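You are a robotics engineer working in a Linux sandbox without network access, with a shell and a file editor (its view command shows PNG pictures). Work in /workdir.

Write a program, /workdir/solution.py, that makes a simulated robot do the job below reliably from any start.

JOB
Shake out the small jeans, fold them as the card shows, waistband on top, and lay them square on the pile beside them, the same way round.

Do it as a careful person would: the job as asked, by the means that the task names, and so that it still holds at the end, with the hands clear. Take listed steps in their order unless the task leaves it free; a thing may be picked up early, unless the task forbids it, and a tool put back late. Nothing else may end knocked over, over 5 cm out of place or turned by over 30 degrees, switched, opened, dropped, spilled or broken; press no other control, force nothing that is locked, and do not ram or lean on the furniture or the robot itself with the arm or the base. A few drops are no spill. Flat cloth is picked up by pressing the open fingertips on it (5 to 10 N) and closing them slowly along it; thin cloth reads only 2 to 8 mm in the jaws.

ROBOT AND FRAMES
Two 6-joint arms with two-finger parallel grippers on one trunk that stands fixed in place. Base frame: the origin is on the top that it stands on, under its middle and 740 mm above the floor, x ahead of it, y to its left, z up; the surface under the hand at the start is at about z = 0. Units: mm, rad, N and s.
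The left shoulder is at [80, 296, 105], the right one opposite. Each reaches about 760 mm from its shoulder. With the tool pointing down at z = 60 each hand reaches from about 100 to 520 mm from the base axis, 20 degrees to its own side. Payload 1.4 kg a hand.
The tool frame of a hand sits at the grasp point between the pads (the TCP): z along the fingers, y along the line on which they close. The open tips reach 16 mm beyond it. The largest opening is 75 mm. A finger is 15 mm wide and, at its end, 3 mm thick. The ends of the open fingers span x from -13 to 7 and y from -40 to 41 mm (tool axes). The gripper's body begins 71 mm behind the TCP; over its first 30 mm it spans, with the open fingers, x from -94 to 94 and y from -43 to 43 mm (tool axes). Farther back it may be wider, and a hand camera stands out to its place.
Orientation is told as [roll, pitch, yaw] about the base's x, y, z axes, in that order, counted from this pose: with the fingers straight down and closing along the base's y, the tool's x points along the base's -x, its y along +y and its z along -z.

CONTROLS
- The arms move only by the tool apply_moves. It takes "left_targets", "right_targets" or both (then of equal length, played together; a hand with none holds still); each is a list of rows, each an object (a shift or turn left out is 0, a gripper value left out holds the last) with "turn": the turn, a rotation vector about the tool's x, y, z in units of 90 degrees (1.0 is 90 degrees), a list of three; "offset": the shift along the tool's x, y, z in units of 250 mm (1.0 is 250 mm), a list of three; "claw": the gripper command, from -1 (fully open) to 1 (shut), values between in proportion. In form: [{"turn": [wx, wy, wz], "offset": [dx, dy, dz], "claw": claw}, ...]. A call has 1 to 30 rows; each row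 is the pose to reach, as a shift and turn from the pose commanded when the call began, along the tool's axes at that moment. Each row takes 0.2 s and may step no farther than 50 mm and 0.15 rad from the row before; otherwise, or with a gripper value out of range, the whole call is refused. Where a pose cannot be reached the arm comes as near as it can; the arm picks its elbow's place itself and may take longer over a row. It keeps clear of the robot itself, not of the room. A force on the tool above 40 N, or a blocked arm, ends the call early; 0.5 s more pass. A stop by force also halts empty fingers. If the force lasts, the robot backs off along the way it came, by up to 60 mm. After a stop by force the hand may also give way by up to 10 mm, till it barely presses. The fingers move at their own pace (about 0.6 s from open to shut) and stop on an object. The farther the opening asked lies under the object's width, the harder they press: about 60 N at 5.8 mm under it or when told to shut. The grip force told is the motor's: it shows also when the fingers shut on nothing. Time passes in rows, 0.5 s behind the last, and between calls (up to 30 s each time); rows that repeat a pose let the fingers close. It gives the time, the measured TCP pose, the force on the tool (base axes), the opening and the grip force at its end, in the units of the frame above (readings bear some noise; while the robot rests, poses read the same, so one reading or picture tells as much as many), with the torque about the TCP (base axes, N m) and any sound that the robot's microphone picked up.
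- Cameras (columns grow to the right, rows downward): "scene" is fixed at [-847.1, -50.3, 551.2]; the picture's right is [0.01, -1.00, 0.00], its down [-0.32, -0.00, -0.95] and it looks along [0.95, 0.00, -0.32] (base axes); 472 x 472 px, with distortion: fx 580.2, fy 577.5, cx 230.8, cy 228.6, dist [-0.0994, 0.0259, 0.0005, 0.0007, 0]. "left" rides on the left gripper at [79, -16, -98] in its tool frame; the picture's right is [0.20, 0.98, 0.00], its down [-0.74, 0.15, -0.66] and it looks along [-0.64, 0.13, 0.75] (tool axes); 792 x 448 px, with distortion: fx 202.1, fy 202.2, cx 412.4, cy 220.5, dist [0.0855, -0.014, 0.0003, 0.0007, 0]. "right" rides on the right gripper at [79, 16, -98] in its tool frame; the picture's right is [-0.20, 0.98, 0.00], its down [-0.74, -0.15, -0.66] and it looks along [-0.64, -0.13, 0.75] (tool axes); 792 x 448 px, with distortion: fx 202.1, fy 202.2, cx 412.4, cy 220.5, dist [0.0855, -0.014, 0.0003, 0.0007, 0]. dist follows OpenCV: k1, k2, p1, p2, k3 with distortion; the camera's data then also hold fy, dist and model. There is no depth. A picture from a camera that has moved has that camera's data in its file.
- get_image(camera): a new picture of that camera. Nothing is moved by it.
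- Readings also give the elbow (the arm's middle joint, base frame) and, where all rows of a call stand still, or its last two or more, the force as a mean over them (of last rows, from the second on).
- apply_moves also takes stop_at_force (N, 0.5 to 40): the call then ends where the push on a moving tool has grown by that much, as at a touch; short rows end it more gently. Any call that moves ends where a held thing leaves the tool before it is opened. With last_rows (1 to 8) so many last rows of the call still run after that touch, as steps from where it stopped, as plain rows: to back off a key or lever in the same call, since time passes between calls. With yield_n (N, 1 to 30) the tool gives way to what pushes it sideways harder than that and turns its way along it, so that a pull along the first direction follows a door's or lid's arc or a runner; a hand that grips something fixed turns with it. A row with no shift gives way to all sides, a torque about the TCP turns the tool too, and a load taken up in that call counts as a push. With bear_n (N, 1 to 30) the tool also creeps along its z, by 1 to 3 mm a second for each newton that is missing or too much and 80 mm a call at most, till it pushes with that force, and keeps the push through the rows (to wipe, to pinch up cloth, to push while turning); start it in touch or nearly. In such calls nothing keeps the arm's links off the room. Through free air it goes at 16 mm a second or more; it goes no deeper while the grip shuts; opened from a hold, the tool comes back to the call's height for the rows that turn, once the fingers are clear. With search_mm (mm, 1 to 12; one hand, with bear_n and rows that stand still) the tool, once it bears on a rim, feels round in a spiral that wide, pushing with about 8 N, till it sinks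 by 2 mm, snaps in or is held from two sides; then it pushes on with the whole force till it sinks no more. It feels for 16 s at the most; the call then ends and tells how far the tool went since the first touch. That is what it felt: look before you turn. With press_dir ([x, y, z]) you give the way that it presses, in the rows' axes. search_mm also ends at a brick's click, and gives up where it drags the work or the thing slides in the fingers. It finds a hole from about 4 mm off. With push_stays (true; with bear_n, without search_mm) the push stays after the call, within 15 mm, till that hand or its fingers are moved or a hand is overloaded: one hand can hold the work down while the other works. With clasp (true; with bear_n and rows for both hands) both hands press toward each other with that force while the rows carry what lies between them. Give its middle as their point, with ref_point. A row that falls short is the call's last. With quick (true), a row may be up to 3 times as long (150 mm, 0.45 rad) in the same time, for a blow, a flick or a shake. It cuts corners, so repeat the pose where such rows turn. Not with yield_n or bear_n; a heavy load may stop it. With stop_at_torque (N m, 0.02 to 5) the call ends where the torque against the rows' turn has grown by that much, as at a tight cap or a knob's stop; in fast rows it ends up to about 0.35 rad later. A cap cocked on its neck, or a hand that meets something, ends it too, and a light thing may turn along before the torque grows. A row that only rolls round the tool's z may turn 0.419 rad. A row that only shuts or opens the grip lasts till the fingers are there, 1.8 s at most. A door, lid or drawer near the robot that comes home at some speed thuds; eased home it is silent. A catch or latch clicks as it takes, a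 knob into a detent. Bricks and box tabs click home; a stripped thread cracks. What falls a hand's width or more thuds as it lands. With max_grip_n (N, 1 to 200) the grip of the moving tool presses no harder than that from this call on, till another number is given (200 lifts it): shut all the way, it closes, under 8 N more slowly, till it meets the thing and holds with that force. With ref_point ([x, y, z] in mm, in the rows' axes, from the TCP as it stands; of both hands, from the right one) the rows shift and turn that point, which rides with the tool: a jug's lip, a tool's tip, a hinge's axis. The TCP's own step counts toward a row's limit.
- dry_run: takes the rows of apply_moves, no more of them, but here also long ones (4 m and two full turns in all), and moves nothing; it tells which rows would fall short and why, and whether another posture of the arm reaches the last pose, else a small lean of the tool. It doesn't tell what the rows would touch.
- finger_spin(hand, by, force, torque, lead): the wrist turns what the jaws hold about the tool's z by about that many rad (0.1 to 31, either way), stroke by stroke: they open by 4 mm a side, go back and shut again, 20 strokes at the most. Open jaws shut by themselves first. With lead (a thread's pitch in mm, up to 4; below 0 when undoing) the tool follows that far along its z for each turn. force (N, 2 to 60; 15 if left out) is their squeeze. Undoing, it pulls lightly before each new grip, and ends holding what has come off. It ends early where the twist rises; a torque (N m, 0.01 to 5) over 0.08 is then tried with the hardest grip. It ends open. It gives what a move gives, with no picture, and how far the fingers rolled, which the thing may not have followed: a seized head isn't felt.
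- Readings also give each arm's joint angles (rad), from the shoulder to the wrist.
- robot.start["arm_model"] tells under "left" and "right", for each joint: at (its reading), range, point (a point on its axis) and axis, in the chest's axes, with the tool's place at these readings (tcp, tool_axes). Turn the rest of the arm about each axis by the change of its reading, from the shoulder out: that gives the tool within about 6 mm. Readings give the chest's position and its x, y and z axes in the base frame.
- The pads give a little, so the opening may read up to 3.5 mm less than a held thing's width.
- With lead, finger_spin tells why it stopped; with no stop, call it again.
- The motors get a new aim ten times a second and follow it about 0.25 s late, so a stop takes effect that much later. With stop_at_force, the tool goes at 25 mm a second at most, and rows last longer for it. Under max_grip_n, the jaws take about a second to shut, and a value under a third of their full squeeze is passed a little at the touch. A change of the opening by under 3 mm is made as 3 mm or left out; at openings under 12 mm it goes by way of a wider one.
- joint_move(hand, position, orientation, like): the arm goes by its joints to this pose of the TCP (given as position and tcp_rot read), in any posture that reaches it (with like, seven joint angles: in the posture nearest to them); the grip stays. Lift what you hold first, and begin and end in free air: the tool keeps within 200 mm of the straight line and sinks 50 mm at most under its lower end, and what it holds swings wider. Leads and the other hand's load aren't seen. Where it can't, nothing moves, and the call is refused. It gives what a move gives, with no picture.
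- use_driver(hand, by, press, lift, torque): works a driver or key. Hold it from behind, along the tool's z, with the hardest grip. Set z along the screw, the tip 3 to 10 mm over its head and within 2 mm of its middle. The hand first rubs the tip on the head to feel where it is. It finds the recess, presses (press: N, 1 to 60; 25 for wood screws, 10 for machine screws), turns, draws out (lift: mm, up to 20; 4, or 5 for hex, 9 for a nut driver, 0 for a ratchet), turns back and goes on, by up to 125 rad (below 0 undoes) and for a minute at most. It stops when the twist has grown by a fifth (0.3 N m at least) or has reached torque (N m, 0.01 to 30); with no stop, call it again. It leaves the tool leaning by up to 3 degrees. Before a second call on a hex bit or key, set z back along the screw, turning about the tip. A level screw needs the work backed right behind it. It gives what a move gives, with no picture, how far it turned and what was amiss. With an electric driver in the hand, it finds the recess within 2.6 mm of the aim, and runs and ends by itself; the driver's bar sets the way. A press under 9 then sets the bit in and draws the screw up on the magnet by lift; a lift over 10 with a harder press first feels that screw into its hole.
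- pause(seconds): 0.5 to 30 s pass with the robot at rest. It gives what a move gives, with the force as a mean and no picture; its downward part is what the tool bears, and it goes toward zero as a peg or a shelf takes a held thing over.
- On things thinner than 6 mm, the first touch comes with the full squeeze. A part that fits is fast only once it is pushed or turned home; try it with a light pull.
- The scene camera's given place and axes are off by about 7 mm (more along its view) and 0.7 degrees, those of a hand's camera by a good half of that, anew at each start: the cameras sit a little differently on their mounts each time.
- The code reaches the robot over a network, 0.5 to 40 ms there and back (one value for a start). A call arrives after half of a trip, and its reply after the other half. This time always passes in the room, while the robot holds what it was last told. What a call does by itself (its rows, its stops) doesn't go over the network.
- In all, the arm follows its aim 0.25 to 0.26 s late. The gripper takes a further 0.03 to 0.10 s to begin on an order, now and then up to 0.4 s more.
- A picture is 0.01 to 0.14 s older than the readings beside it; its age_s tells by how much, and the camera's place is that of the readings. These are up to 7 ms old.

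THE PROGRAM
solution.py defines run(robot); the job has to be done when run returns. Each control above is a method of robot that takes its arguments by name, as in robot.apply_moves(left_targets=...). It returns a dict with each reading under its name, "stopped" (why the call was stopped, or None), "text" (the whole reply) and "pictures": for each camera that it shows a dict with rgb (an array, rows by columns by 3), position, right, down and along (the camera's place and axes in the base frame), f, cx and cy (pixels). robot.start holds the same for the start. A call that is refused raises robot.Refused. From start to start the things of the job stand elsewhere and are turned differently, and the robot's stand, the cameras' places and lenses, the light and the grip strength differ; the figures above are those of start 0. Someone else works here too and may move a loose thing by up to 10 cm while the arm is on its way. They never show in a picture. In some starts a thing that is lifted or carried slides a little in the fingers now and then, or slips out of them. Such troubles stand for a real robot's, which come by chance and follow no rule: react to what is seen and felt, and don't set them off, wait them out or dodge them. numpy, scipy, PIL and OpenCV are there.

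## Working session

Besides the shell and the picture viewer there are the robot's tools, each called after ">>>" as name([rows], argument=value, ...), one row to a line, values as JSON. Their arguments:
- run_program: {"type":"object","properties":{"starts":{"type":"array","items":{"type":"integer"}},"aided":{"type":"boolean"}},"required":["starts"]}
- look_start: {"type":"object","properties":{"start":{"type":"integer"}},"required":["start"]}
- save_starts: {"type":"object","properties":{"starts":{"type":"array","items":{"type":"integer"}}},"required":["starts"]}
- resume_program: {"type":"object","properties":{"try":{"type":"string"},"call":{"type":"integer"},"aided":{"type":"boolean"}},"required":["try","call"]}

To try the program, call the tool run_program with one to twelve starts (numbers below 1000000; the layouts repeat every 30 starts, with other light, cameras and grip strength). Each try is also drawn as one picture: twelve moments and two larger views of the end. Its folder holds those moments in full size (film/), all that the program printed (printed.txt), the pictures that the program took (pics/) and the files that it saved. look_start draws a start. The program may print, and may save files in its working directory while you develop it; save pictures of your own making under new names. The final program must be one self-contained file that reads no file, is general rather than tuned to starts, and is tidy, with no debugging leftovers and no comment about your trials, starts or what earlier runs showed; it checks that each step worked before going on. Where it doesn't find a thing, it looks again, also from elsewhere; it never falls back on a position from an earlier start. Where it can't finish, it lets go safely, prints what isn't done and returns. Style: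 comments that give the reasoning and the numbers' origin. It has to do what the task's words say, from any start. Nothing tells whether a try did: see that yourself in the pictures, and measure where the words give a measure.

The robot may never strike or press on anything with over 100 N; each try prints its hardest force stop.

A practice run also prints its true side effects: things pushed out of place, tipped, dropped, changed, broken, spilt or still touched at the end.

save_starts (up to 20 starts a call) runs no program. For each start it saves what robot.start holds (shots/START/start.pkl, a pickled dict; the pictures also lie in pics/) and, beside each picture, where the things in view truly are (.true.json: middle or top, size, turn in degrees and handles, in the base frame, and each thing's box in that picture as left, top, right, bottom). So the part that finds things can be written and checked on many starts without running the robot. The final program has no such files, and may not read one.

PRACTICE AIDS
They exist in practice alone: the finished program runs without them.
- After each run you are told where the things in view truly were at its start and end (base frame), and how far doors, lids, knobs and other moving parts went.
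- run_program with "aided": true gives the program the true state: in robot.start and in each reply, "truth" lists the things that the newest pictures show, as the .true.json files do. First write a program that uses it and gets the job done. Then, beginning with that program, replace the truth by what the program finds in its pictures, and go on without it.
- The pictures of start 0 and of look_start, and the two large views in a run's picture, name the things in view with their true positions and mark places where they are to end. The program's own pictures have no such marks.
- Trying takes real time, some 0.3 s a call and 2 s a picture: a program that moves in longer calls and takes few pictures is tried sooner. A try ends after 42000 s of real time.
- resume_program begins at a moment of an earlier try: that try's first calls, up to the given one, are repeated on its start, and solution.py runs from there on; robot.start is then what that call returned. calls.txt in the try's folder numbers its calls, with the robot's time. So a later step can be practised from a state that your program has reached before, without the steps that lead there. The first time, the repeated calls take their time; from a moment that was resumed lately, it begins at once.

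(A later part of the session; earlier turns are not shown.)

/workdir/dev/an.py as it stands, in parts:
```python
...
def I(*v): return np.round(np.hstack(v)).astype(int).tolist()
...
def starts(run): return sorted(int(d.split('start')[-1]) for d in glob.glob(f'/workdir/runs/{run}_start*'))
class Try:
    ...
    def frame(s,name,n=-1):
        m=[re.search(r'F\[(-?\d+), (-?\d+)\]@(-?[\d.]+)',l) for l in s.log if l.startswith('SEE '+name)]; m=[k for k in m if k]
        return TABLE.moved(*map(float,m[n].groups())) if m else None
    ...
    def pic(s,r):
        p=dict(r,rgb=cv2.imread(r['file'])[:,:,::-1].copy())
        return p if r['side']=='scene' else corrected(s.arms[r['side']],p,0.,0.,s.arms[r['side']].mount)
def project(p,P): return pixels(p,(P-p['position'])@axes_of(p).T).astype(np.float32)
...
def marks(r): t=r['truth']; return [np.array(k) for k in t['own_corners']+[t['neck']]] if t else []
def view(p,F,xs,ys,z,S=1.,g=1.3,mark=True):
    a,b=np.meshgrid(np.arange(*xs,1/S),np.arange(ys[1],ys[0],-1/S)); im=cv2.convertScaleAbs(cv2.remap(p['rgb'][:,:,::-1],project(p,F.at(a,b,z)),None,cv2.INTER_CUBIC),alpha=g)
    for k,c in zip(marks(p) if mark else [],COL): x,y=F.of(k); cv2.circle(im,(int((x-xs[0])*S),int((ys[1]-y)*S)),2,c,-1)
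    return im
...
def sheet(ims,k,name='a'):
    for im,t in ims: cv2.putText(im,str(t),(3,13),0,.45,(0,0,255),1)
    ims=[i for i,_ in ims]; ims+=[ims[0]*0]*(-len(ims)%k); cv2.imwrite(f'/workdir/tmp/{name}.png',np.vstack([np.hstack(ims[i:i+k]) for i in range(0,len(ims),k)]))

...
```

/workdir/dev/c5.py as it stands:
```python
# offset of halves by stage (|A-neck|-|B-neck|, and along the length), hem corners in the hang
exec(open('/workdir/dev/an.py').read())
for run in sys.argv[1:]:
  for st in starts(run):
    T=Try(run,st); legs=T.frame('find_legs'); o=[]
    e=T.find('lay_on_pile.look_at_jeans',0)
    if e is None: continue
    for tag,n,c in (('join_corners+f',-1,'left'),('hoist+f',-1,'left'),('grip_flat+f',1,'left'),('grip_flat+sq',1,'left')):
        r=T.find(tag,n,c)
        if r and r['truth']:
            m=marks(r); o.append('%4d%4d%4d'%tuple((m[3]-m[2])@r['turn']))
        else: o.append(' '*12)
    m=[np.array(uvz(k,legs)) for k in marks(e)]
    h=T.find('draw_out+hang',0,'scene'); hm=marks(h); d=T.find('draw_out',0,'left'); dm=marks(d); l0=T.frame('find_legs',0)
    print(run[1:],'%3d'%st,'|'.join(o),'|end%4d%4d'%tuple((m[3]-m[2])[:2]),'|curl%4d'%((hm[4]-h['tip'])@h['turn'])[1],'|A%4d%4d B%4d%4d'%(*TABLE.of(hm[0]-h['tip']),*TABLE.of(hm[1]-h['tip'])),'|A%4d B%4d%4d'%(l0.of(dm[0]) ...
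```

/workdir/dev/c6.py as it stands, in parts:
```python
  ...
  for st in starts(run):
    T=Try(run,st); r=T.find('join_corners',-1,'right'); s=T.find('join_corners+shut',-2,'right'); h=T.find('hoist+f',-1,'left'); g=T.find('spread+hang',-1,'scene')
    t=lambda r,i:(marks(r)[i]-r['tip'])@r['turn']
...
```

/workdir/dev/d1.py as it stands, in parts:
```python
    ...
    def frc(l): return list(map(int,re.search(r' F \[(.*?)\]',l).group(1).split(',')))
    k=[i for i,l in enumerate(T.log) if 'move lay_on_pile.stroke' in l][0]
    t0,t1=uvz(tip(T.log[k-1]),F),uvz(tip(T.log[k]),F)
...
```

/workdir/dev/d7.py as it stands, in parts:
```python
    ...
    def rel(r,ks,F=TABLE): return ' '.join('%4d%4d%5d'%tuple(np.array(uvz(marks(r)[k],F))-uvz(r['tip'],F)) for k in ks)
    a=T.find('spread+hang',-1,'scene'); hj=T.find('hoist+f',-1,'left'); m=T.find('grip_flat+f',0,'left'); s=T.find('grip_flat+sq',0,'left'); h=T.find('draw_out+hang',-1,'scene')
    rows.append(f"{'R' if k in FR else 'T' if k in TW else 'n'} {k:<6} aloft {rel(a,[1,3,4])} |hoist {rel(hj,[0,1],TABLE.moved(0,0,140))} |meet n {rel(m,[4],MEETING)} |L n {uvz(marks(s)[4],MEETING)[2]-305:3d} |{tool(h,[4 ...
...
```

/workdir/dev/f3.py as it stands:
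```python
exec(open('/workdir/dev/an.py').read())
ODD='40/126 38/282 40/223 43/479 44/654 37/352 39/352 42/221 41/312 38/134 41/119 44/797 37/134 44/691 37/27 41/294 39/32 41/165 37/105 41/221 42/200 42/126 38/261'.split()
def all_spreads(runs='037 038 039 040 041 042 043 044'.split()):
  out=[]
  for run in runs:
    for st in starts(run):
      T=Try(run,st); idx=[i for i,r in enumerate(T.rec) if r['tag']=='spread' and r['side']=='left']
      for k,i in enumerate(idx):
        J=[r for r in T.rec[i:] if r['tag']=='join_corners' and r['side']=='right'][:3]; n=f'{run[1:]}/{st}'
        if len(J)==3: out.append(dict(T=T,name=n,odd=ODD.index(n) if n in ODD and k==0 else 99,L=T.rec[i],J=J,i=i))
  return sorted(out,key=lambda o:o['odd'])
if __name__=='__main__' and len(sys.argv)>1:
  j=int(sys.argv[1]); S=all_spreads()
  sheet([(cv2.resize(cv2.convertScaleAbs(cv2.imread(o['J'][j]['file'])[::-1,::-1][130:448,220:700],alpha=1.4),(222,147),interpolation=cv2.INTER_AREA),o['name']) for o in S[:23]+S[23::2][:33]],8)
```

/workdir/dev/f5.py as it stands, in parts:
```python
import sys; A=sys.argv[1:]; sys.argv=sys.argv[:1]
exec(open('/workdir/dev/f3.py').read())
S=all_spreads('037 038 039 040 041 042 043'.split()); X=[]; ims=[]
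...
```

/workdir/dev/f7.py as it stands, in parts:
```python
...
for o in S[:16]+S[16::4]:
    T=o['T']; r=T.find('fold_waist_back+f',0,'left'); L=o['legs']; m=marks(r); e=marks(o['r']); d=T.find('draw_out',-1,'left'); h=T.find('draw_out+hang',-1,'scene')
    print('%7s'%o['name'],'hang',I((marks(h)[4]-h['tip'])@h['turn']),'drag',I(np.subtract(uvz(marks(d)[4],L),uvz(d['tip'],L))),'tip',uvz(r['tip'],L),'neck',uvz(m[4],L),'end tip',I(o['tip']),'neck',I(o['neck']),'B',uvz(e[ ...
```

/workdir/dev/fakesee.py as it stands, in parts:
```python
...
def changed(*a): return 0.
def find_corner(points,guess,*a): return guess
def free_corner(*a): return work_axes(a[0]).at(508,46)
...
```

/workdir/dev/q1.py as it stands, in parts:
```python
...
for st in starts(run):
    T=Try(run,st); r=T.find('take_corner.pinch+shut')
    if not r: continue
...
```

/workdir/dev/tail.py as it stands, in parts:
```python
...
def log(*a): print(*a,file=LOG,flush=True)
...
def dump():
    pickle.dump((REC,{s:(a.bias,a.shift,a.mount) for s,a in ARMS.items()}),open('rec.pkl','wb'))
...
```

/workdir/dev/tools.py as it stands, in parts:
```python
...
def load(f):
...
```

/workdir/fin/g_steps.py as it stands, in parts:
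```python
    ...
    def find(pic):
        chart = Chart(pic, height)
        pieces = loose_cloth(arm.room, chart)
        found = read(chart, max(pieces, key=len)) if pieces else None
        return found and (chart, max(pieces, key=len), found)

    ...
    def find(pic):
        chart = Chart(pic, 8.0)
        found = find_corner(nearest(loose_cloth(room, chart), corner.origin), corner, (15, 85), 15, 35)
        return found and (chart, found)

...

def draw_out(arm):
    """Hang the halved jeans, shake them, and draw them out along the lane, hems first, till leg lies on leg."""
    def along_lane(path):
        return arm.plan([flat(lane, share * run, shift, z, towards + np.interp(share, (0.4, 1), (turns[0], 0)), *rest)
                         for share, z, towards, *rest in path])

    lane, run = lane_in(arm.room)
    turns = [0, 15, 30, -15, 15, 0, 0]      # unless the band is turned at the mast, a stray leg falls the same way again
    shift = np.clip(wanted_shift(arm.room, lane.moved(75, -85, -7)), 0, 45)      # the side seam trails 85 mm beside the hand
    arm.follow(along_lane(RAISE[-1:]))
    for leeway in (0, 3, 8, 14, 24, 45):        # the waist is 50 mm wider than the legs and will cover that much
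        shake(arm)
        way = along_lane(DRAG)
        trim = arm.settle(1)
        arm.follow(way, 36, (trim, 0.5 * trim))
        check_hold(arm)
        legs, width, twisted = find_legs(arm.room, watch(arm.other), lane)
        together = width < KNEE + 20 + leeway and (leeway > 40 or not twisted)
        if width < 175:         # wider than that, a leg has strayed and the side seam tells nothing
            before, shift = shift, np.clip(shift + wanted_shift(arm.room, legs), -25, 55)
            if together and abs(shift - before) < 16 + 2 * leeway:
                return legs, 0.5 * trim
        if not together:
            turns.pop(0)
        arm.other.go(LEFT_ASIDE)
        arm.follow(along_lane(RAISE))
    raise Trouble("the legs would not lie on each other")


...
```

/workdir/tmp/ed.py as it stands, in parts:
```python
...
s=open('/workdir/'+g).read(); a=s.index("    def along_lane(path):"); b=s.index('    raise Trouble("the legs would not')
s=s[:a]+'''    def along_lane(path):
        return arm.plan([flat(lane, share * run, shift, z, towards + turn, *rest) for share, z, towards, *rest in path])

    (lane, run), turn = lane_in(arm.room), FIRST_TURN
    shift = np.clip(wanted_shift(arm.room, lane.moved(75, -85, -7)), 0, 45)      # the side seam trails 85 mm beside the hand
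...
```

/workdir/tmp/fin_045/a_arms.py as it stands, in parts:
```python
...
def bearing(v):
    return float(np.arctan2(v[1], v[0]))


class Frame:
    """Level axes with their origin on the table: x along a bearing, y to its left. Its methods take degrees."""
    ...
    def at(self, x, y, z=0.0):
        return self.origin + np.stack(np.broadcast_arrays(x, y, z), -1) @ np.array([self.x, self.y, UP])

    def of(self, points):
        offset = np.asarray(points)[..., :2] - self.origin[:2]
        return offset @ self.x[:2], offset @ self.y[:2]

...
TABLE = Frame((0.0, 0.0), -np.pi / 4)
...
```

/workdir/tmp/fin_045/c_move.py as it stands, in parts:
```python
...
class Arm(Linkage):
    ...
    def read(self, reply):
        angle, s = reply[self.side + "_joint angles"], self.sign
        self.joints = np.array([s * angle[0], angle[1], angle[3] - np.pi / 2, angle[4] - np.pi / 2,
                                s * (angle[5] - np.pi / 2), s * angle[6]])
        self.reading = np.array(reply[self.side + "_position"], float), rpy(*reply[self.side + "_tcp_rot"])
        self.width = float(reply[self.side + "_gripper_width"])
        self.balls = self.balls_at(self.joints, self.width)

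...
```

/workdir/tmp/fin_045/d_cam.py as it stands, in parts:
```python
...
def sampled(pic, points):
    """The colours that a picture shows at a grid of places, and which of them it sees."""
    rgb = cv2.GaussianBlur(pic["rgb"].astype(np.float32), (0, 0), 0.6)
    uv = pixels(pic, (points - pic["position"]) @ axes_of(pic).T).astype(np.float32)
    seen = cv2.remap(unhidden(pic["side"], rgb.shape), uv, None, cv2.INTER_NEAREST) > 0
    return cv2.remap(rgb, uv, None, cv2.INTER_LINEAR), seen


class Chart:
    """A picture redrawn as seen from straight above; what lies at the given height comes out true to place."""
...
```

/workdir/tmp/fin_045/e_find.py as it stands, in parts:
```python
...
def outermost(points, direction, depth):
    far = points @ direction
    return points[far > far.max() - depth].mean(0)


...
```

```bash
cd /workdir; for d in runs/046_*; do echo $(basename $d) $(grep -h "^ROLLED\|SEE free_corner None\|HELD join\|HELD lay\|SEE find_legs" $d/log.txt | sed 's/SEE find_legs (F[^@]*@[-0-9]* /L/; s/join_corners.stroke/J/; s/lay_on_pile.stroke/P/;s/HELD//; s/ROLLED //'); done; cat dev/z2.py; python3 dev/z2.py 046
```

```text
046_start1020 False join_corners 48.0 join_corners 5.2 L126 bool) lay_on_pile.pinch 10.9
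046_start119 True True False join_corners 48.5 join_corners 5.3 L147 bool) L128 bool) lay_on_pile.pinch 10.9
046_start1206 False join_corners 48.5 join_corners 6.7 L120 bool) lay_on_pile.pinch 11.1
046_start126 False join_corners 48.0 join_corners 6.6 L122 bool) lay_on_pile.pinch 12.0
046_start1299 False join_corners 47.5 join_corners 7.3 L118 bool) L116 bool) lay_on_pile.pinch 11.5
046_start1330 False join_corners 48.0 join_corners 8.4 L116 bool) lay_on_pile.pinch 12.7
046_start134 True True SEE free_corner None False join_corners 48.5 join_corners 7.3 L137 bool) L143 bool) L152 bool) L136 bool) lay_on_pile.pinch 9.9
046_start1361 False join_corners 48.3 join_corners 7.4 L119 bool) lay_on_pile.pinch 11.2
046_start221 False join_corners 47.5 join_corners 7.6 L168 bool) L168 bool) L166 bool) L154 bool) L162 bool) L163 bool) lay_on_pile.pinch 11.5
046_start352 False join_corners 47.6 join_corners 5.6 L138 bool) L120 bool) lay_on_pile.pinch 11.2
046_start691 False join_corners 48.2 join_corners 7.9 L141 bool) L133 bool) lay_on_pile.pinch 11.5
046_start797 True True False join_corners 47.9 join_corners 6.8 L139 bool) L138 bool) L154 bool) L133 bool) lay_on_pile.pinch 11.5
# z2.py RUN [starts]: fold state + end state sheets
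exec(open('/workdir/dev/an.py').read())
run=sys.argv[1]; ims=[]; S=float(os.environ.get('S',.62))
for st in sys.argv[2:] or starts(run):
    T=Try(run,st); r=T.find('lay_on_pile.look_at_jeans',0); e=T.find('(after_run|inspect.*)',-1,'right')
    if r is None: continue
    a=view(T.pic(r),T.frame('find_legs'),(-25,445),(-65,215),20,S)
    b=view(T.pic(e or r),T.pile.moved(0,0,180),(-165,165),(-140,140),102,S); cv2.rectangle(b,I(47*S,55*S),I(283*S,225*S),(0,255,255),1)
    ims.append((np.hstack([a,b]),st))
sheet(ims,3)
```

View /workdir/tmp/a.png

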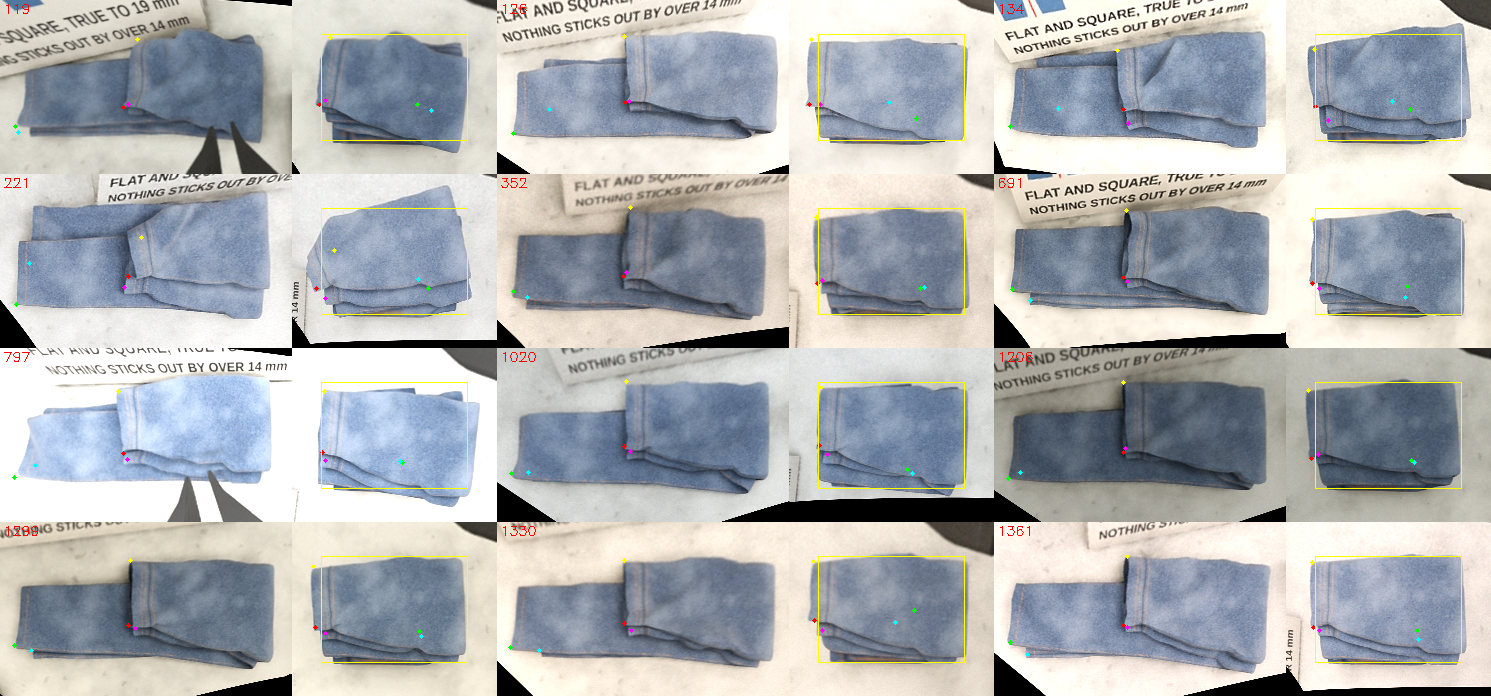

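```bash
cd /workdir; cat > dev/f8.py <<'E'
import sys; A=sys.argv[1:]; sys.argv=sys.argv[:1]
exec(open('/workdir/dev/f3.py').read())
ODD[8:8]=['46/119','46/134','46/797']; ODD.append('46/221')
rows=[]
for run in '037 038 039 040 041 042 043 044 046'.split():
  for st in starts(run):
    T=Try(run,st); n=f'{run[1:]}/{st}'; h=T.find('spread+hang',0,'scene'); s=T.find('take_corner.pinch+shut',-1,'right')
    if h is None or not h['truth']: continue
    m=marks(h); ms=marks(s)
    v=np.r_[(ms[2]-s['tip'])@s['turn'],s['width']*10,(m[2]-h['tip'])@h['turn'],h['width']*10,TABLE.of(m[4]-h['tip']),TABLE.of(m[3]-h['tip']),TABLE.of(m[0]-h['tip']),TABLE.of(m[1]-h['tip'])]
    rows.append((ODD.index(n) if n in ODD else 99,n,v))
rows.sort(key=lambda r:r[0]); f=lambda v:'%4d%4d%4d w%3d |%4d%4d%4d w%3d | neck%4d%4d A%4d%4d hemA%4d%4d hemB%4d%4d'%tuple(np.round(v))
for k,n,v in rows:
    if k<99: print('%7s'%n,f(v))
V=np.array([v for k,n,v in rows if k==99])
for p in (0,10,50,90,100): print('norm%3d'%p,f(np.percentile(V,p,0)))
E
python3 dev/f8.py
```

```text
 40/126  -13  -1  -9 w 31 |  -4  -2  -2 w 30 | neck  18 -28 A  30 -52 hemA -10-111 hemB -21  73
 38/282  -12  -2  -8 w 30 |  -6  -1  -4 w 30 | neck  22 -23 A  27 -52 hemA -16-118 hemB -15  73
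 40/223   -8  -2  -6 w 31 |  -8   0 -10 w 27 | neck  14 -41 A  24 -65 hemA -36-104 hemB   3  66
 43/479  -12   1  -7 w 31 |  -3  -1  -6 w 31 | neck  10 -43 A  19 -72 hemA -34-118 hemB  12  66
 44/654  -14  -2  -4 w 33 |  -3  -8  -5 w 33 | neck  15 -22 A  31 -42 hemA -19-105 hemB -24  93
 37/352  -17   0  -4 w 32 |  -6  -9   1 w 28 | neck  -1 -36 A  -6 -59 hemA -53-103 hemB  33  61
 39/352  -19   1  -6 w 28 |  -6  -7   2 w 28 | neck  10 -29 A  19 -53 hemA -38-101 hemB   3  90
 42/221  -11  -2  -6 w 29 |  -3  -4  -8 w 29 | neck   7 -41 A  12 -65 hemA -38-112 hemB   7  73
 46/119  -10  -1  -9 w 30 |  -3   1  -4 w 30 | neck   7 -40 A  10 -63 hemA -32-112 hemB   8  68
 46/134  -12  -1  -8 w 40 |   0  -3  -4 w 40 | neck  25  10 A  42  10 hemA  27 -85 hemB -79  52
 46/797  -11  -3 -10 w 40 |  -4  -2  -7 w 40 | neck  26  -3 A  34 -14 hemA  35 -86 hemB -64  53
 41/312  -12  -2 -11 w 31 |  -5   1  -5 w 31 | neck  21 -16 A  29 -36 hemA -13-111 hemB -32  82
 38/134  -11  -1  -6 w 40 |   0  -5  -4 w 40 | neck  20  14 A  44  10 hemA  30 -80 hemB -89  61
 41/119  -13  -1  -9 w 36 |  -8  -4  -9 w 36 | neck  23   2 A  44  -9 hemA   6 -99 hemB -69  67
 44/797  -11  -3 -10 w 47 |  -4   0  -8 w 47 | neck  18  -5 A  34 -18 hemA   3 -92 hemB -50  70
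 37/134  -14  -1  -8 w 36 |  -3  -3  -4 w 40 | neck  24  10 A  50   9 hemA  33 -92 hemB -80  63
 44/691  -11  -2  -9 w 36 |  -8  -2  -5 w 40 | neck  32  15 A  48  13 hemA  49 -85 hemB -87  51
  37/27   -8  -3  -5 w 27 |   5  -7  -2 w 27 | neck  15  12 A  33   5 hemA  44 -86 hemB-112  29
 41/294  -13  -1  -8 w 47 |  -2  -6  -2 w 47 | neck  17   0 A  36 -19 hemA  28 -89 hemB -73  91
  39/32  -12   1  -7 w 42 |  -5  -3  -5 w 29 | neck  22   9 A  43   2 hemA  16 -81 hemB-112 -27
 41/165  -12  -1  -9 w 42 |   4  -5  -3 w 45 | neck  13   0 A  32 -11 hemA -12 -87 hemB -77  83
 37/105  -13  -2  -9 w 45 |   1  -4   1 w 45 | neck  12   3 A  31  -4 hemA   0 -89 hemB -74  71
 41/221  -10  -2  -8 w 31 |  -1  -3  -7 w 31 | neck  17  17 A  36  19 hemA  13 -76 hemB -87 -15
 42/200   -9   1  -8 w 37 |  -6  -2  -1 w 37 | neck  22  21 A  49  22 hemA  82 -83 hemB-117  19
 42/126  -13   0  -6 w 45 |  -6  -3  -3 w 30 | neck  24   2 A  41  -6 hemA  33 -85 hemB -81  52
 38/261   -7  -2  -6 w 30 |   2  -4  -5 w 28 | neck  14   1 A  32  -4 hemA  13 -89 hemB-120  30
 46/221   -7  -2   1 w 27 |   1  -5   0 w 29 | neck  25  -1 A  48  -7 hemA  35 -93 hemB -89  53
norm  0  -17  -4 -12 w 27 |  -8  -9 -14 w 24 | neck  -3 -44 A  -6 -72 hemA -66-139 hemB-129   5
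norm 10  -14  -3 -10 w 29 |  -6  -7  -8 w 29 | neck  11 -26 A  16 -47 hemA -18-113 hemB-102  37
norm 50  -11  -1  -6 w 36 |  -2  -4  -3 w 32 | neck  20  -3 A  36 -17 hemA  30 -94 hemB -76  60
norm 90   -7   0   1 w 44 |   6   0   5 w 41 | neck  28  11 A  52   7 hemA  51 -81 hemB -23  82
norm100   -3   2   4 w 52 |  12   1   9 w 53 | neck  32  21 A  60  25 hemA  93 -62 hemB  28 102
```

```bash
cd /workdir; cat > dev/f9.py <<'E'
import sys; A=sys.argv[1:]; sys.argv=sys.argv[:1]
exec(open('/workdir/dev/f3.py').read())
fam={n:'b' if i<8 else 'c' if i<16 else 'd' for i,n in enumerate(ODD)}; fam.update({'46/119':'b','46/134':'c','46/797':'c','46/221':'d'})
L={}
for run in '037 038 039 040 041 042 043 044 046'.split():
  for st in starts(run):
    T=Try(run,st); n=f'{run[1:]}/{st}'; c=T.room.card.foot
    L.setdefault(st%30,[I([-c.of(TABLE.at(u,0))[1] for u in (150,300,450)],TABLE.of(c.origin)[0]-200),[]])[1].append('%d%s'%(st,fam.get(n,'.')))
for k,(c,v) in sorted(L.items(),key=lambda kv:kv[1][0][1]): print('%2d'%k,c,' '.join(sorted(v)))
E
python3 dev/f9.py
```

```text
23 [136, 169, 203, 274] 83. 83. 83.
 3 [188, 191, 193, 61] 153. 153. 153.
21 [188, 191, 194, 207] 261. 261. 261d 381. 621. 741.
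 7 [199, 202, 204, 237] 97.
15 [229, 203, 177, 77] 105. 105. 105d 165. 165d 885.
11 [211, 206, 200, 265] 1361. 221b 221d 221d 341.
24 [224, 213, 203, 239] 174. 294. 294. 294c 534. 654b
19 [198, 214, 229, 64] 229. 259. 589. 619. 949.
29 [199, 214, 230, 56] 119. 119b 119c 479b
27 [246, 215, 184, 86] 147. 147. 27. 27c 867.
20 [203, 216, 229, 249] 200. 200. 200. 200. 200d 560. 830.
22 [227, 222, 216, 233] 352. 352. 352b 352b
 6 [228, 222, 217, 115] 1206. 126. 126b 126d
 0 [239, 225, 212, 195] 1020. 210. 210. 210. 330.
14 [221, 226, 232, 145] 134c 134c 134c
26 [210, 226, 241, 243] 86. 86. 86.
28 [210, 231, 252, 72] 358. 718. 928.
 4 [223, 234, 244, 137] 34.
 1 [235, 235, 235, 141] 61. 691. 691c
13 [212, 235, 258, 170] 223b
17 [258, 242, 226, 197] 287. 287. 797c 797c
 2 [255, 252, 250, 111] 32. 32. 32d
 8 [252, 255, 257, 277] 188. 548.
 5 [270, 257, 244, 149] 305. 305. 665.
 9 [257, 259, 262, 77] 1299. 159. 159. 759.
25 [275, 262, 249, 211] 445. 85.
16 [270, 264, 259, 229] 316.
10 [262, 265, 267, 113] 1330. 250. 250.
18 [274, 276, 279, 190] 48. 48. 48. 978.
12 [277, 277, 277, 245] 282. 282. 282b 312c
```

```bash
cd /workdir; cat > dev/g1.py <<'E'
# all spreads and join views of some tries
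exec(open('/workdir/dev/an.py').read())
rows=[]; W=170
for n in sys.argv[1:]:
    T=Try(*n.split('/')); ims=[]
    for r in T.rec:
        if r['tag']=='spread' and r['side']=='left': ims.append(cv2.resize(view(T.pic(r),Frame(r['tip'],TABLE.angle),(-330,70),(0,400),12,W/400),(W,W)))
        if r['tag']=='join_corners' and r['side']=='right': ims.append(cv2.resize(cv2.convertScaleAbs(cv2.imread(r['file'])[::-1,::-1][188:448,270:530],alpha=1.4),(W,W)))
    ims=(ims+[ims[0]*0]*10)[:10]; rows.append((np.hstack(ims),n))
sheet(rows,1)
E
python3 dev/g1.py 046/119 046/134 046/797 046/221 046/1361; python3 dev/c5.py 046
```

```text
46 119    1   2  17|   0   1  15|   0   4  15|   0  11  15 |end   9   6 |curl  82 |A  18 -29 B  44 -55 |A  17 B  13   4
46 126    6   4  13|  10   3  12|   7   4  10|   6  11  14 |end   6   1 |curl  77 |A  11 -43 B  54 -15 |A   0 B  60  38
46 134   -3   5   4|   0   3  -1|   0   2  -1|  -4  13   0 |end   9 -22 |curl  89 |A  19 -13 B  49  -5 |A   9 B  92  51
46 221   -9   2  -4|  -7   2  -9|  -6   1  -9|  -8   5 -13 |end  -6 -19 |curl  87 |A  37 -36 B  71 -10 |A   1 B  33  58
46 352   -1   2  22|   1   2  22|  -1   4  20|   1   9  17 |end   4   6 |curl  65 |A   8   0 B  44 -19 |A  46 B  20  20
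46 691    4   2   2|   5   1  -2|   6   1  -2|   1   7  -3 |end   8  -7 |curl  57 |A  -8 -27 B  31 -31 |A  33 B  48   9
46 797    5   2   7|   5   2   3|   6   2   3|   3   6   1 |end   6 -10 |curl  89 |A  21 -19 B  51   1 |A   2 B  37  25
46 1020    5   3   5|   5   2   3|   5   3   2|   5  10   1 |end   9  -8 |curl  78 |A   9 -51 B  53 -34 |A  11 B  26  13
46 1206    1   3  16|   4   1  16|   2   3  16|   3   9  18 |end   5   7 |curl  79 |A  14 -45 B  50 -37 |A   5 B  18  13
46 1299    4   3   4|   3   2  -1|   3   3  -1|   9   8   4 |end  11  -5 |curl  62 |A   7 -56 B  46 -49 |A  20 B  36  10
46 1330    4   2  -3|   6   2  -8|   6   1  -8|  13  17   8 |end  11 -12 |curl  66 |A  15 -47 B  42 -32 |A  12 B  45   7
46 1361    6   4   3|   7   3   0|   8   3   2|  10  10   6 |end   7  -2 |curl  53 |A   7 -60 B  56 -58 |A  17 B  30   1
```

View /workdir/tmp/a.png

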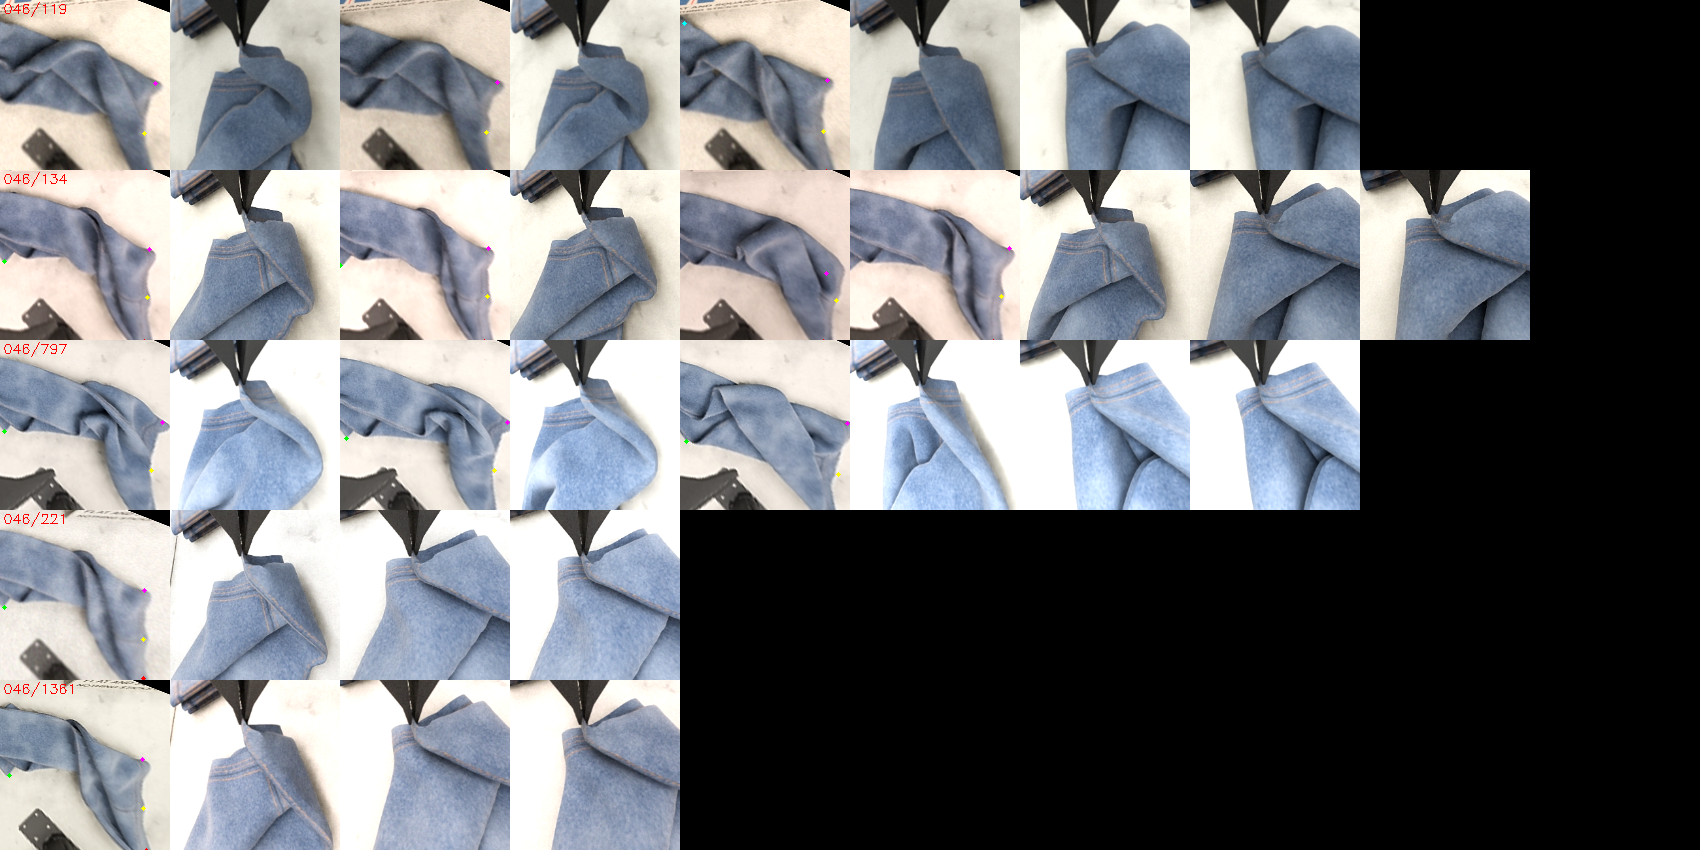

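```bash
cd /workdir; cat > dev/g2.py <<'E'
import sys; A=sys.argv[1:]; sys.argv=sys.argv[:1]
exec(open('/workdir/dev/f3.py').read())
ODD=ODD[:16]+['46/797']
X=[];Nn=[];D=[]
for run in '037 038 039 040 041 042 043 044 046'.split():
  for st in starts(run):
    T=Try(run,st); n=f'{run[1:]}/{st}'; r=T.find('join_corners',-1,'right'); h=T.find('hoist+f',-1,'left'); j=T.find('join_corners+f',-1,'left'); s=T.find('join_corners+shut',-2,'right'); s2=T.find('join_corners+shut',-1,'right')
    if h is None or not h['truth'] or n in ODD: continue
    seam=T.frame('find_corner'); m=marks(r); k=marks(j); pin=20 if run=='046' else (15,31)[st//30%12%3==2] if run=='044' else 23
    if run=='044': continue
    d=(k[3]-k[2])@j['turn']; ms=marks(s); F=Frame(s['tip']-s['turn'][:,1]*s['width']/2,bearing(s['turn'][:,1])+np.pi/2)
    X.append([np.degrees(seam.angle-TABLE.angle)%360,*seam.of(m[3]),m[3][2],*F.of(ms[3]),*F.of(ms[2]),np.degrees(bearing(m[4]-m[3])-TABLE.angle)%360,d[0]+(pin-23)*.9,d[2]]); Nn.append(n); D.append((T,r,seam,s))
X=np.array(X); names='ang ex ey Az Ax Ay Bx By band dx dz'.split()
if not A:
  print(names); print(X.mean(0)); print(X.std(0)); print((np.corrcoef(X.T)*100).round().astype(int))
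  for i in list(np.argsort(X[:,-2])[:8])+list(np.argsort(X[:,-2])[-8:]): print('%8s'%Nn[i],I(X[i]))
E
python3 dev/g2.py
```

```text
['ang', 'ex', 'ey', 'Az', 'Ax', 'Ay', 'Bx', 'By', 'band', 'dx', 'dz']
[219.3 136.7  33.2   7.3 -14.5 -21.4  -9.7  -9.5 260.    0.7   9.4]
[ 93.6 176.4  50.5   4.1   3.5   6.    2.6   4.5   4.1   4.7   8. ]
[[100  91  82  11   9   6   2 -17   9  15   9]
 [ 91 100  76  18  14   4   2 -17  -2  14   9]
 [ 82  76 100  16  10   9   6  -5   9  13   0]
 [ 11  18  16 100  34 -27  25   1   8  -1 -49]
 [  9  14  10  34 100 -13  19   7  12  61 -17]
 [  6   4   9 -27 -13 100 -28  25  10  -1  31]
 [  2   2   6  25  19 -28 100  -6  -9 -31 -31]
 [-17 -17  -5   1   7  25  -6 100  -4 -14 -54]
 [  9  -2   9   8  12  10  -9  -4 100   9  -6]
 [ 15  14  13  -1  61  -1 -31 -14   9 100  26]
 [  9   9   0 -49 -17  31 -31 -54  -6  26 100]]
  46/221 [159, 14, 6, 11, -20, -27, -10, -4, 262, -12, -5]
  41/165 [161, 2, 8, 2, -21, -33, -5, -11, 261, -10, 3]
  40/287 [148, 10, 2, 12, -21, -31, -9, -10, 257, -10, -15]
  37/261 [354, 379, 87, 12, -17, -18, -7, -9, 252, -6, 11]
   41/86 [161, 3, 10, 2, -18, -16, -8, -3, 261, -6, 7]
  41/221 [164, 11, 1, 12, -15, -24, -10, -8, 274, -6, 7]
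  46/134 [160, 8, 8, 11, -14, -25, -8, -11, 259, -6, 5]
   40/34 [159, 13, 8, 12, -18, -18, -12, -6, 259, -6, 0]
  43/560 [155, 11, 10, 10, -11, -14, -11, -12, 257, 7, 15]
  43/619 [156, 13, 8, 10, -9, -17, -8, -9, 260, 8, 9]
  39/174 [350, 404, 63, 9, -12, -22, -13, -4, 259, 8, 3]
  42/147 [126, 17, -11, 2, -4, -36, -11, -9, 261, 8, 11]
  38/352 [334, 290, 138, 6, -13, -25, -13, -4, 259, 9, 6]
   39/32 [352, 355, 33, 7, -8, -21, -9, -14, 270, 10, 13]
  38/261 [330, 246, 89, 16, -5, -20, -8, -12, 278, 10, 9]
  40/358 [143, 14, 2, 10, -10, -23, -13, -3, 259, 11, 5]
```

```bash
cd /workdir; cat > dev/g3.py <<'E'
import sys; sys.argv=['',1]
exec(open('/workdir/dev/g2.py').read())
o=np.argsort(X[:,-2]); ims=[]
for i in list(o[:8])+list(o[32:40])+list(o[-8:]):
    T,r,seam,s=D[i]; row=[]
    for k in (r,s):
        p=T.pic(k); im=cv2.convertScaleAbs(p['rgb'][:,:,::-1],alpha=1.4)
        for m,c in list(zip(marks(k),COL))[2:4]: cv2.circle(im,I(project(p,m)),2,c,-1)
        row.append(cv2.resize(im[::-1,::-1][208:348,300:440],(210,210)))
    ims.append((np.hstack(row),'%s dx %.0f dz %.0f'%(Nn[i],*X[i,-2:])))
sheet(ims,4)
M=np.c_[X[:,4:8],np.ones(len(X))]
for c in (-2,-1): w=np.linalg.lstsq(M,X[:,c],rcond=None)[0]; print(w.round(2),(M@w-X[:,c]).std())
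E
python3 dev/g3.py
```

```text
[ 0.9  0.  -0.8 -0.2  4.7] 2.9403895151115287
[-0.1  0.5 -0.7 -1.2  1.7] 5.3424842724968435
```

View /workdir/tmp/a.png

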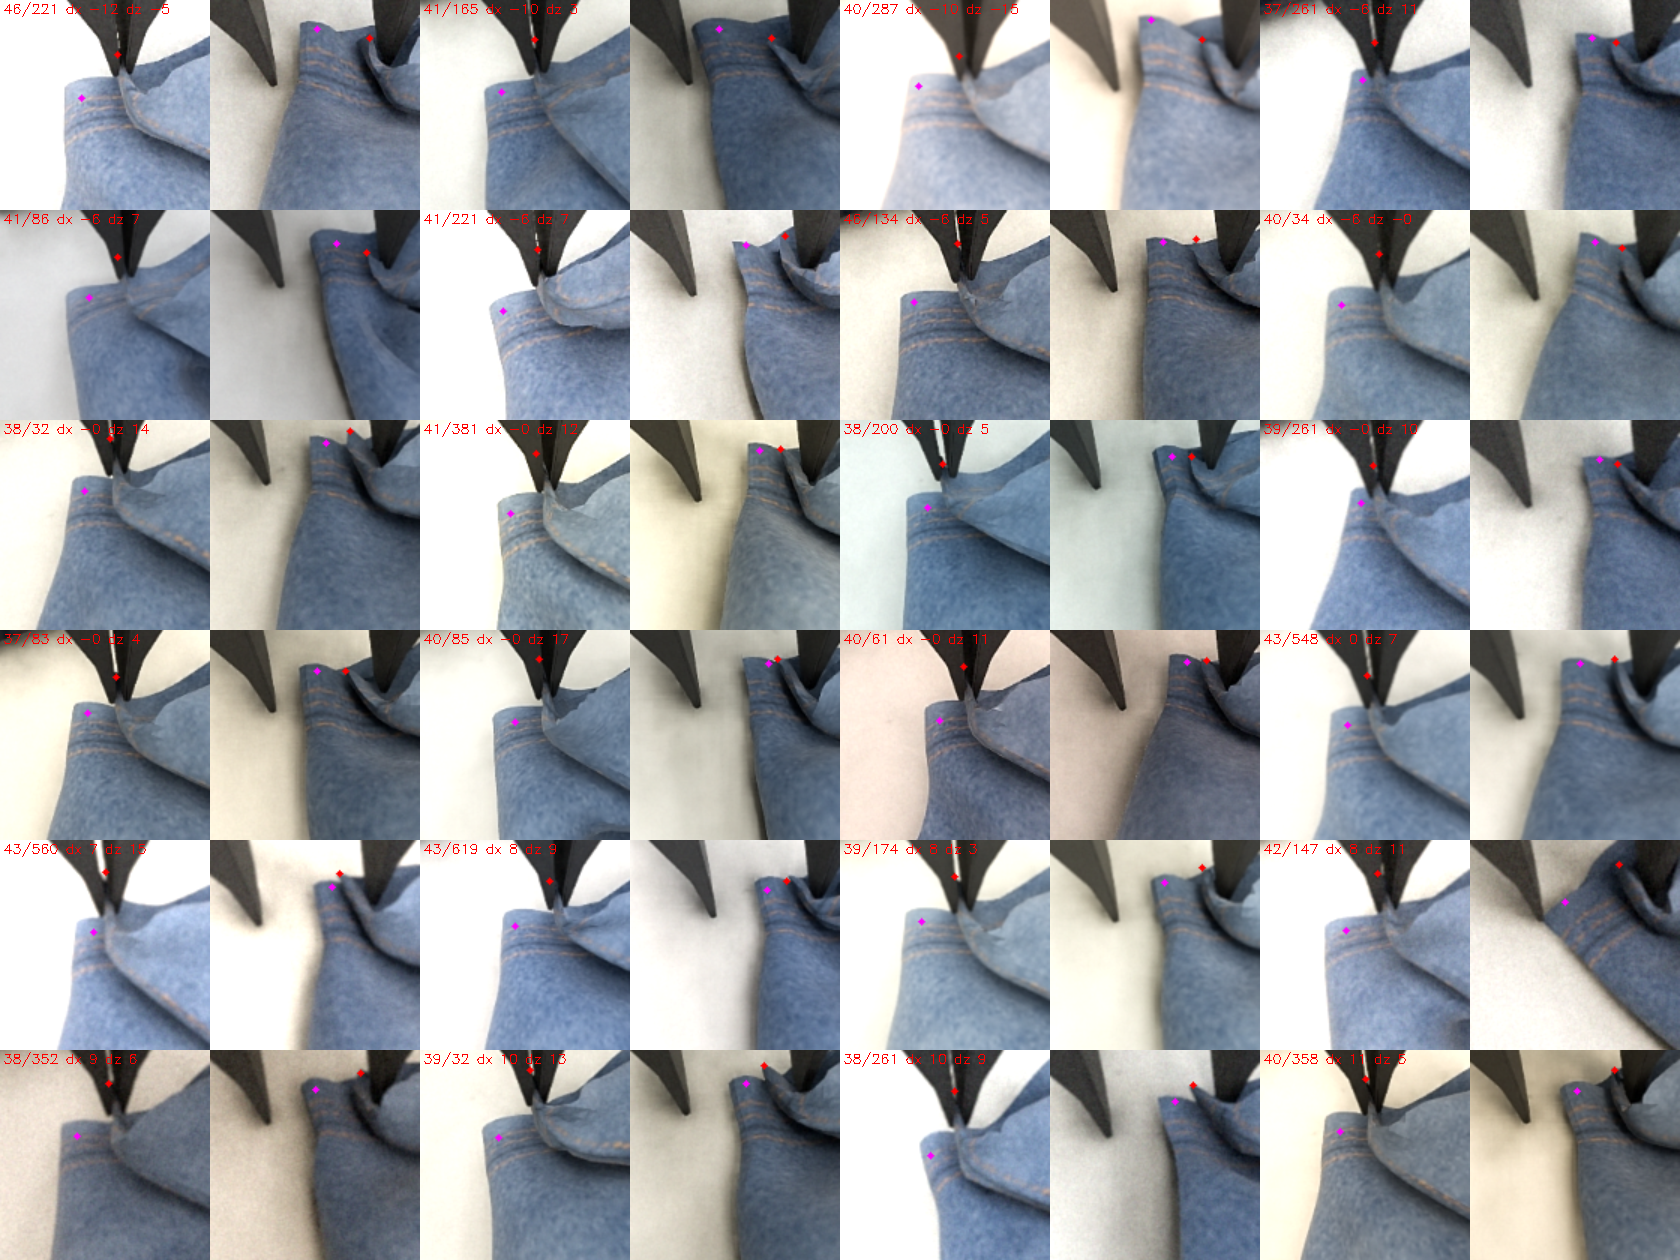

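```bash
cd /workdir; cat > dev/g4.py <<'E'
import sys; A=sys.argv[1:]; sys.argv=sys.argv[:1]
exec(open('/workdir/dev/f3.py').read())
ODD=ODD[:16]+['46/797']
def corner_in(p,F,z,cast):
    a,b=np.meshgrid(np.arange(-50,40,1.),np.arange(-60,5,1.),indexing='ij'); rgb,_=sampled(p,F.at(a,b,z))
    blue=np.log((rgb[...,2]+8)/(rgb[...,0]+8))-cast; light=rgb.sum(-1)/np.percentile(rgb.sum(-1),90)
    m=ndimage.binary_opening(ndimage.binary_closing((blue>.14)&(light>.2),iterations=2),iterations=2); P=np.c_[a[m],b[m]]
    c=outermost(P,np.array([-.707,-.707]),2); s=P[abs(P[:,0]-c[0]-20)<3,1].min(initial=0); s2=P[abs(P[:,0]-c[0]-45)<3,1].min(initial=0)
    return np.r_[c,s,s2]
X=[];Nn=[]
for run in '037 038 039 040 041 042 043 044 046'.split():
  for st in starts(run):
    T=Try(run,st); n=f'{run[1:]}/{st}'; h=T.find('hoist+f',-1,'left'); j=T.find('join_corners+f',-1,'left'); s=T.find('join_corners+shut',-2,'right'); e=T.find('lay_on_pile.look_at_jeans',0)
    if h is None or not h['truth'] or n in ODD or e is None: continue
    cast=Chart(T.pic(T.rec[1]),0.).cast; k=marks(j); d=(k[3]-k[2])@j['turn']; k=marks(h); d=(d+(k[3]-k[2])@h['turn'])/2
    tip=s['tip']-s['turn'][:,1]*s['width']/2; F=Frame(tip,bearing(s['turn'][:,1])+np.pi/2)
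    W=[float(re.search(r'@\S+ (\S+?)[ )]',l)[1]) if '@' in l else 250 for l in T.log if l.startswith('SEE find_legs')]
    dr=T.find('draw_out',-1,'left'); L=T.frame('find_legs'); m=marks(dr); hg=T.find('draw_out+hang',-1,'scene'); me=marks(e)
    X.append(np.r_[corner_in(T.pic(s),F,tip[2]+2,cast),d[0],d[2],min(W),len(W),L.of(m[1])[1]-L.of(m[0])[1],((marks(hg)[4]-hg['tip'])@hg['turn'])[2],np.subtract(L.of(me[3]),L.of(me[2]))]); Nn.append(n)
X=np.array(X); print('cx cy s20 s45 dx dz minW drags B-A curl ex ey'); print(X.mean(0)); print(X.std(0)); print((np.corrcoef(X.T)*100).round().astype(int)[:6])
o=np.argsort(X[:,0])
for i in list(o[:12])+list(o[-8:]): print('%8s'%Nn[i],I(X[i]))
pickle.dump((Nn,X),open('/workdir/tmp/g4.pkl','wb'))
E
python3 dev/g4.py
```

```text
cx cy s20 s45 dx dz minW drags B-A curl ex ey
[-14.1 -28.9 -31.8 -35.6   2.4   7.5 127.1   2.7  11.2  29.8   8.4  -1.9]
[ 4.3  4.4  4.4  4.8  4.8  8.9 11.4  1.9 32.9 26.4 14.  11.8]
[[100  21  36  51  67  -5 -19  -2 -24  17  19   9]
 [ 21 100  80  43   8  12  -8 -12  -7  24   6  19]
 [ 36  80 100  70   7  16  -3 -18 -10  17   7  21]
 [ 51  43  70 100  31  27 -13 -15 -18  19  -3  30]
 [ 67   8   7  31 100  21 -21  13 -37  20  19  36]
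 [ -5  12  16  27  21 100  -3 -26 -13  -4   8  64]]
  40/287 [-26, -33, -37, -42, -9, -17, 146, 2, 87, 8, 5, -29]
   41/48 [-24, -35, -40, -44, -2, 17, 138, 1, 30, -30, 0, -4]
   40/34 [-21, -23, -31, -45, -5, -4, 124, 1, 12, 52, 3, -12]
  39/210 [-21, -29, -34, -39, 0, 9, 121, 2, 37, 49, 5, -1]
  40/316 [-21, -33, -36, -38, 5, 25, 116, 1, 0, 29, 5, 14]
  44/978 [-21, -29, -31, -33, 1, 12, 117, 6, 6, 16, 13, 9]
  46/221 [-21, -33, -37, -46, -8, -7, 154, 6, 66, -16, -6, -19]
  41/165 [-21, -43, -44, -43, -9, 0, 147, 1, 115, -21, 6, -29]
  43/621 [-20, -34, -38, -41, 6, 19, 126, 3, -45, 8, 10, 5]
   41/86 [-20, -28, -31, -31, -6, 6, 131, 2, 16, 46, -3, -2]
   38/83 [-19, -32, -35, -39, 3, 12, 136, 2, 22, 56, 4, 0]
  44/885 [-19, -28, -31, -36, -1, 4, 109, 6, 17, 52, 7, -8]
  44/830 [-7, -27, -29, -32, 14, 3, 111, 6, 19, 28, 12, -5]
  43/619 [-7, -24, -27, -31, 9, 7, 128, 2, 27, 59, 12, 7]
  43/560 [-7, -23, -25, -29, 10, 15, 131, 1, -33, 31, 11, 7]
  43/718 [-7, -28, -30, -32, 6, 5, 124, 1, -7, 18, 10, -4]
  44/759 [-7, -33, -35, -33, 11, -3, 113, 6, 8, 35, 17, -7]
  40/358 [-6, -29, -30, -29, 11, 2, 113, 2, 14, 39, 11, -1]
   39/32 [-6, -28, -31, -31, 11, 12, 119, 1, -18, 20, 4, 3]
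  38/261 [-5, -26, -28, -26, 11, 6, 133, 2, -33, 49, 9, 0]
```

```bash
cd /workdir; sed 's/or n in ODD or/or n not in ODD or/; s/list(o\[:12\])+list(o\[-8:\])/o/; s/^pickle.dump.*//; s/; print((np.corr.*//' dev/g4.py > /tmp/g4b.py; python3 /tmp/g4b.py; python3 - <<'E'
import pickle,numpy as np
N,X=pickle.load(open('/workdir/tmp/g4.pkl','rb'))
print('worst by curl/minW')
for i in np.argsort(X[:,9]-X[:,6])[:14]: print('%8s'%N[i],np.round(X[i]).astype(int).tolist())
E
```

```text
cx cy s20 s45 dx dz minW drags B-A curl ex ey
[-14.7 -27.1 -29.9 -30.5   2.7  16.  123.    3.1  20.2   3.    9.1   4.3]
[ 5.4  7.1  5.5  9.1  4.2  7.1 10.6  2.6 16.4 33.5  8.9 11.4]
  44/691 [-26, -27, -28, -34, -9, 17, 138, 9, 40, -17, 35, -12]
  41/294 [-23, -10, -31, -19, 5, 28, 119, 2, 11, -45, 15, 17]
  44/797 [-22, -26, -29, -34, -3, 18, 128, 9, 24, -23, 21, -12]
  38/134 [-19, -39, -42, -43, 1, 3, 114, 2, -5, 17, 11, -12]
  37/134 [-17, -39, -40, -35, 3, 6, 115, 1, 20, -36, 11, -4]
  43/479 [-16, -21, -23, -30, 1, 19, 130, 1, 35, 29, 3, 8]
  40/126 [-15, -37, -36, -38, 4, 16, 110, 2, 7, -34, 8, 6]
  41/312 [-14, -23, -24, -30, 2, 24, 122, 2, 11, 30, 5, 8]
  42/221 [-14, -23, -24, -30, 2, 14, 112, 4, 10, 36, -3, 9]
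  38/282 [-14, -25, -29, -34, 1, 26, 147, 3, 44, 47, 5, 24]
  41/119 [-13, -34, -36, -37, 4, 21, 123, 2, 52, -61, 0, 21]
  39/352 [-11, -27, -28, -32, 7, 18, 120, 2, 20, 38, 9, 8]
  37/352 [-11, -21, -23, -27, 3, 18, 118, 1, 30, 18, 5, 7]
  46/797 [-11, -27, -30, -34, 6, 5, 133, 4, 19, -12, 6, -10]
  40/223 [-10, -23, -25, -28, 0, 18, 120, 1, -13, 49, 0, 14]
   37/27 [-8, -27, -30, -33, 8, 5, 136, 1, 23, -3, 19, -7]
  44/654 [-4, -32, -30, 0, 9, 17, 106, 7, 14, 18, 4, 9]
worst by curl/minW
   38/32 [-12, -27, -32, -42, 2, 14, 155, 3, 37, -103, 127, -28]
  46/221 [-21, -33, -37, -46, -8, -7, 154, 6, 66, -16, -6, -19]
  37/105 [-18, -34, -36, -38, 3, 15, 116, 1, 10, -53, 12, 10]
   41/48 [-24, -35, -40, -44, -2, 17, 138, 1, 30, -30, 0, -4]
  41/165 [-21, -43, -44, -43, -9, 0, 147, 1, 115, -21, 6, -29]
  41/221 [-15, -28, -29, -33, -5, 4, 121, 2, 3, -43, -1, -8]
  46/134 [-15, -31, -35, -40, -2, 2, 136, 4, 29, -9, 9, -22]
  40/287 [-26, -33, -37, -42, -9, -17, 146, 2, 87, 8, 5, -29]
   42/86 [-17, -30, -32, -37, 2, -6, 131, 4, 12, -3, 5, -14]
  42/294 [-16, -29, -32, -36, 8, 11, 122, 5, 2, -2, 13, 3]
  41/147 [-14, -28, -29, -32, 6, 5, 159, 6, -52, 37, 9, -3]
  41/200 [-15, -21, -24, -30, 6, 18, 156, 5, -25, 35, 18, 8]
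  37/261 [-14, -26, -29, -37, -6, 9, 134, 1, 57, 14, 9, -13]
  43/621 [-20, -34, -38, -41, 6, 19, 126, 3, -45, 8, 10, 5]
```

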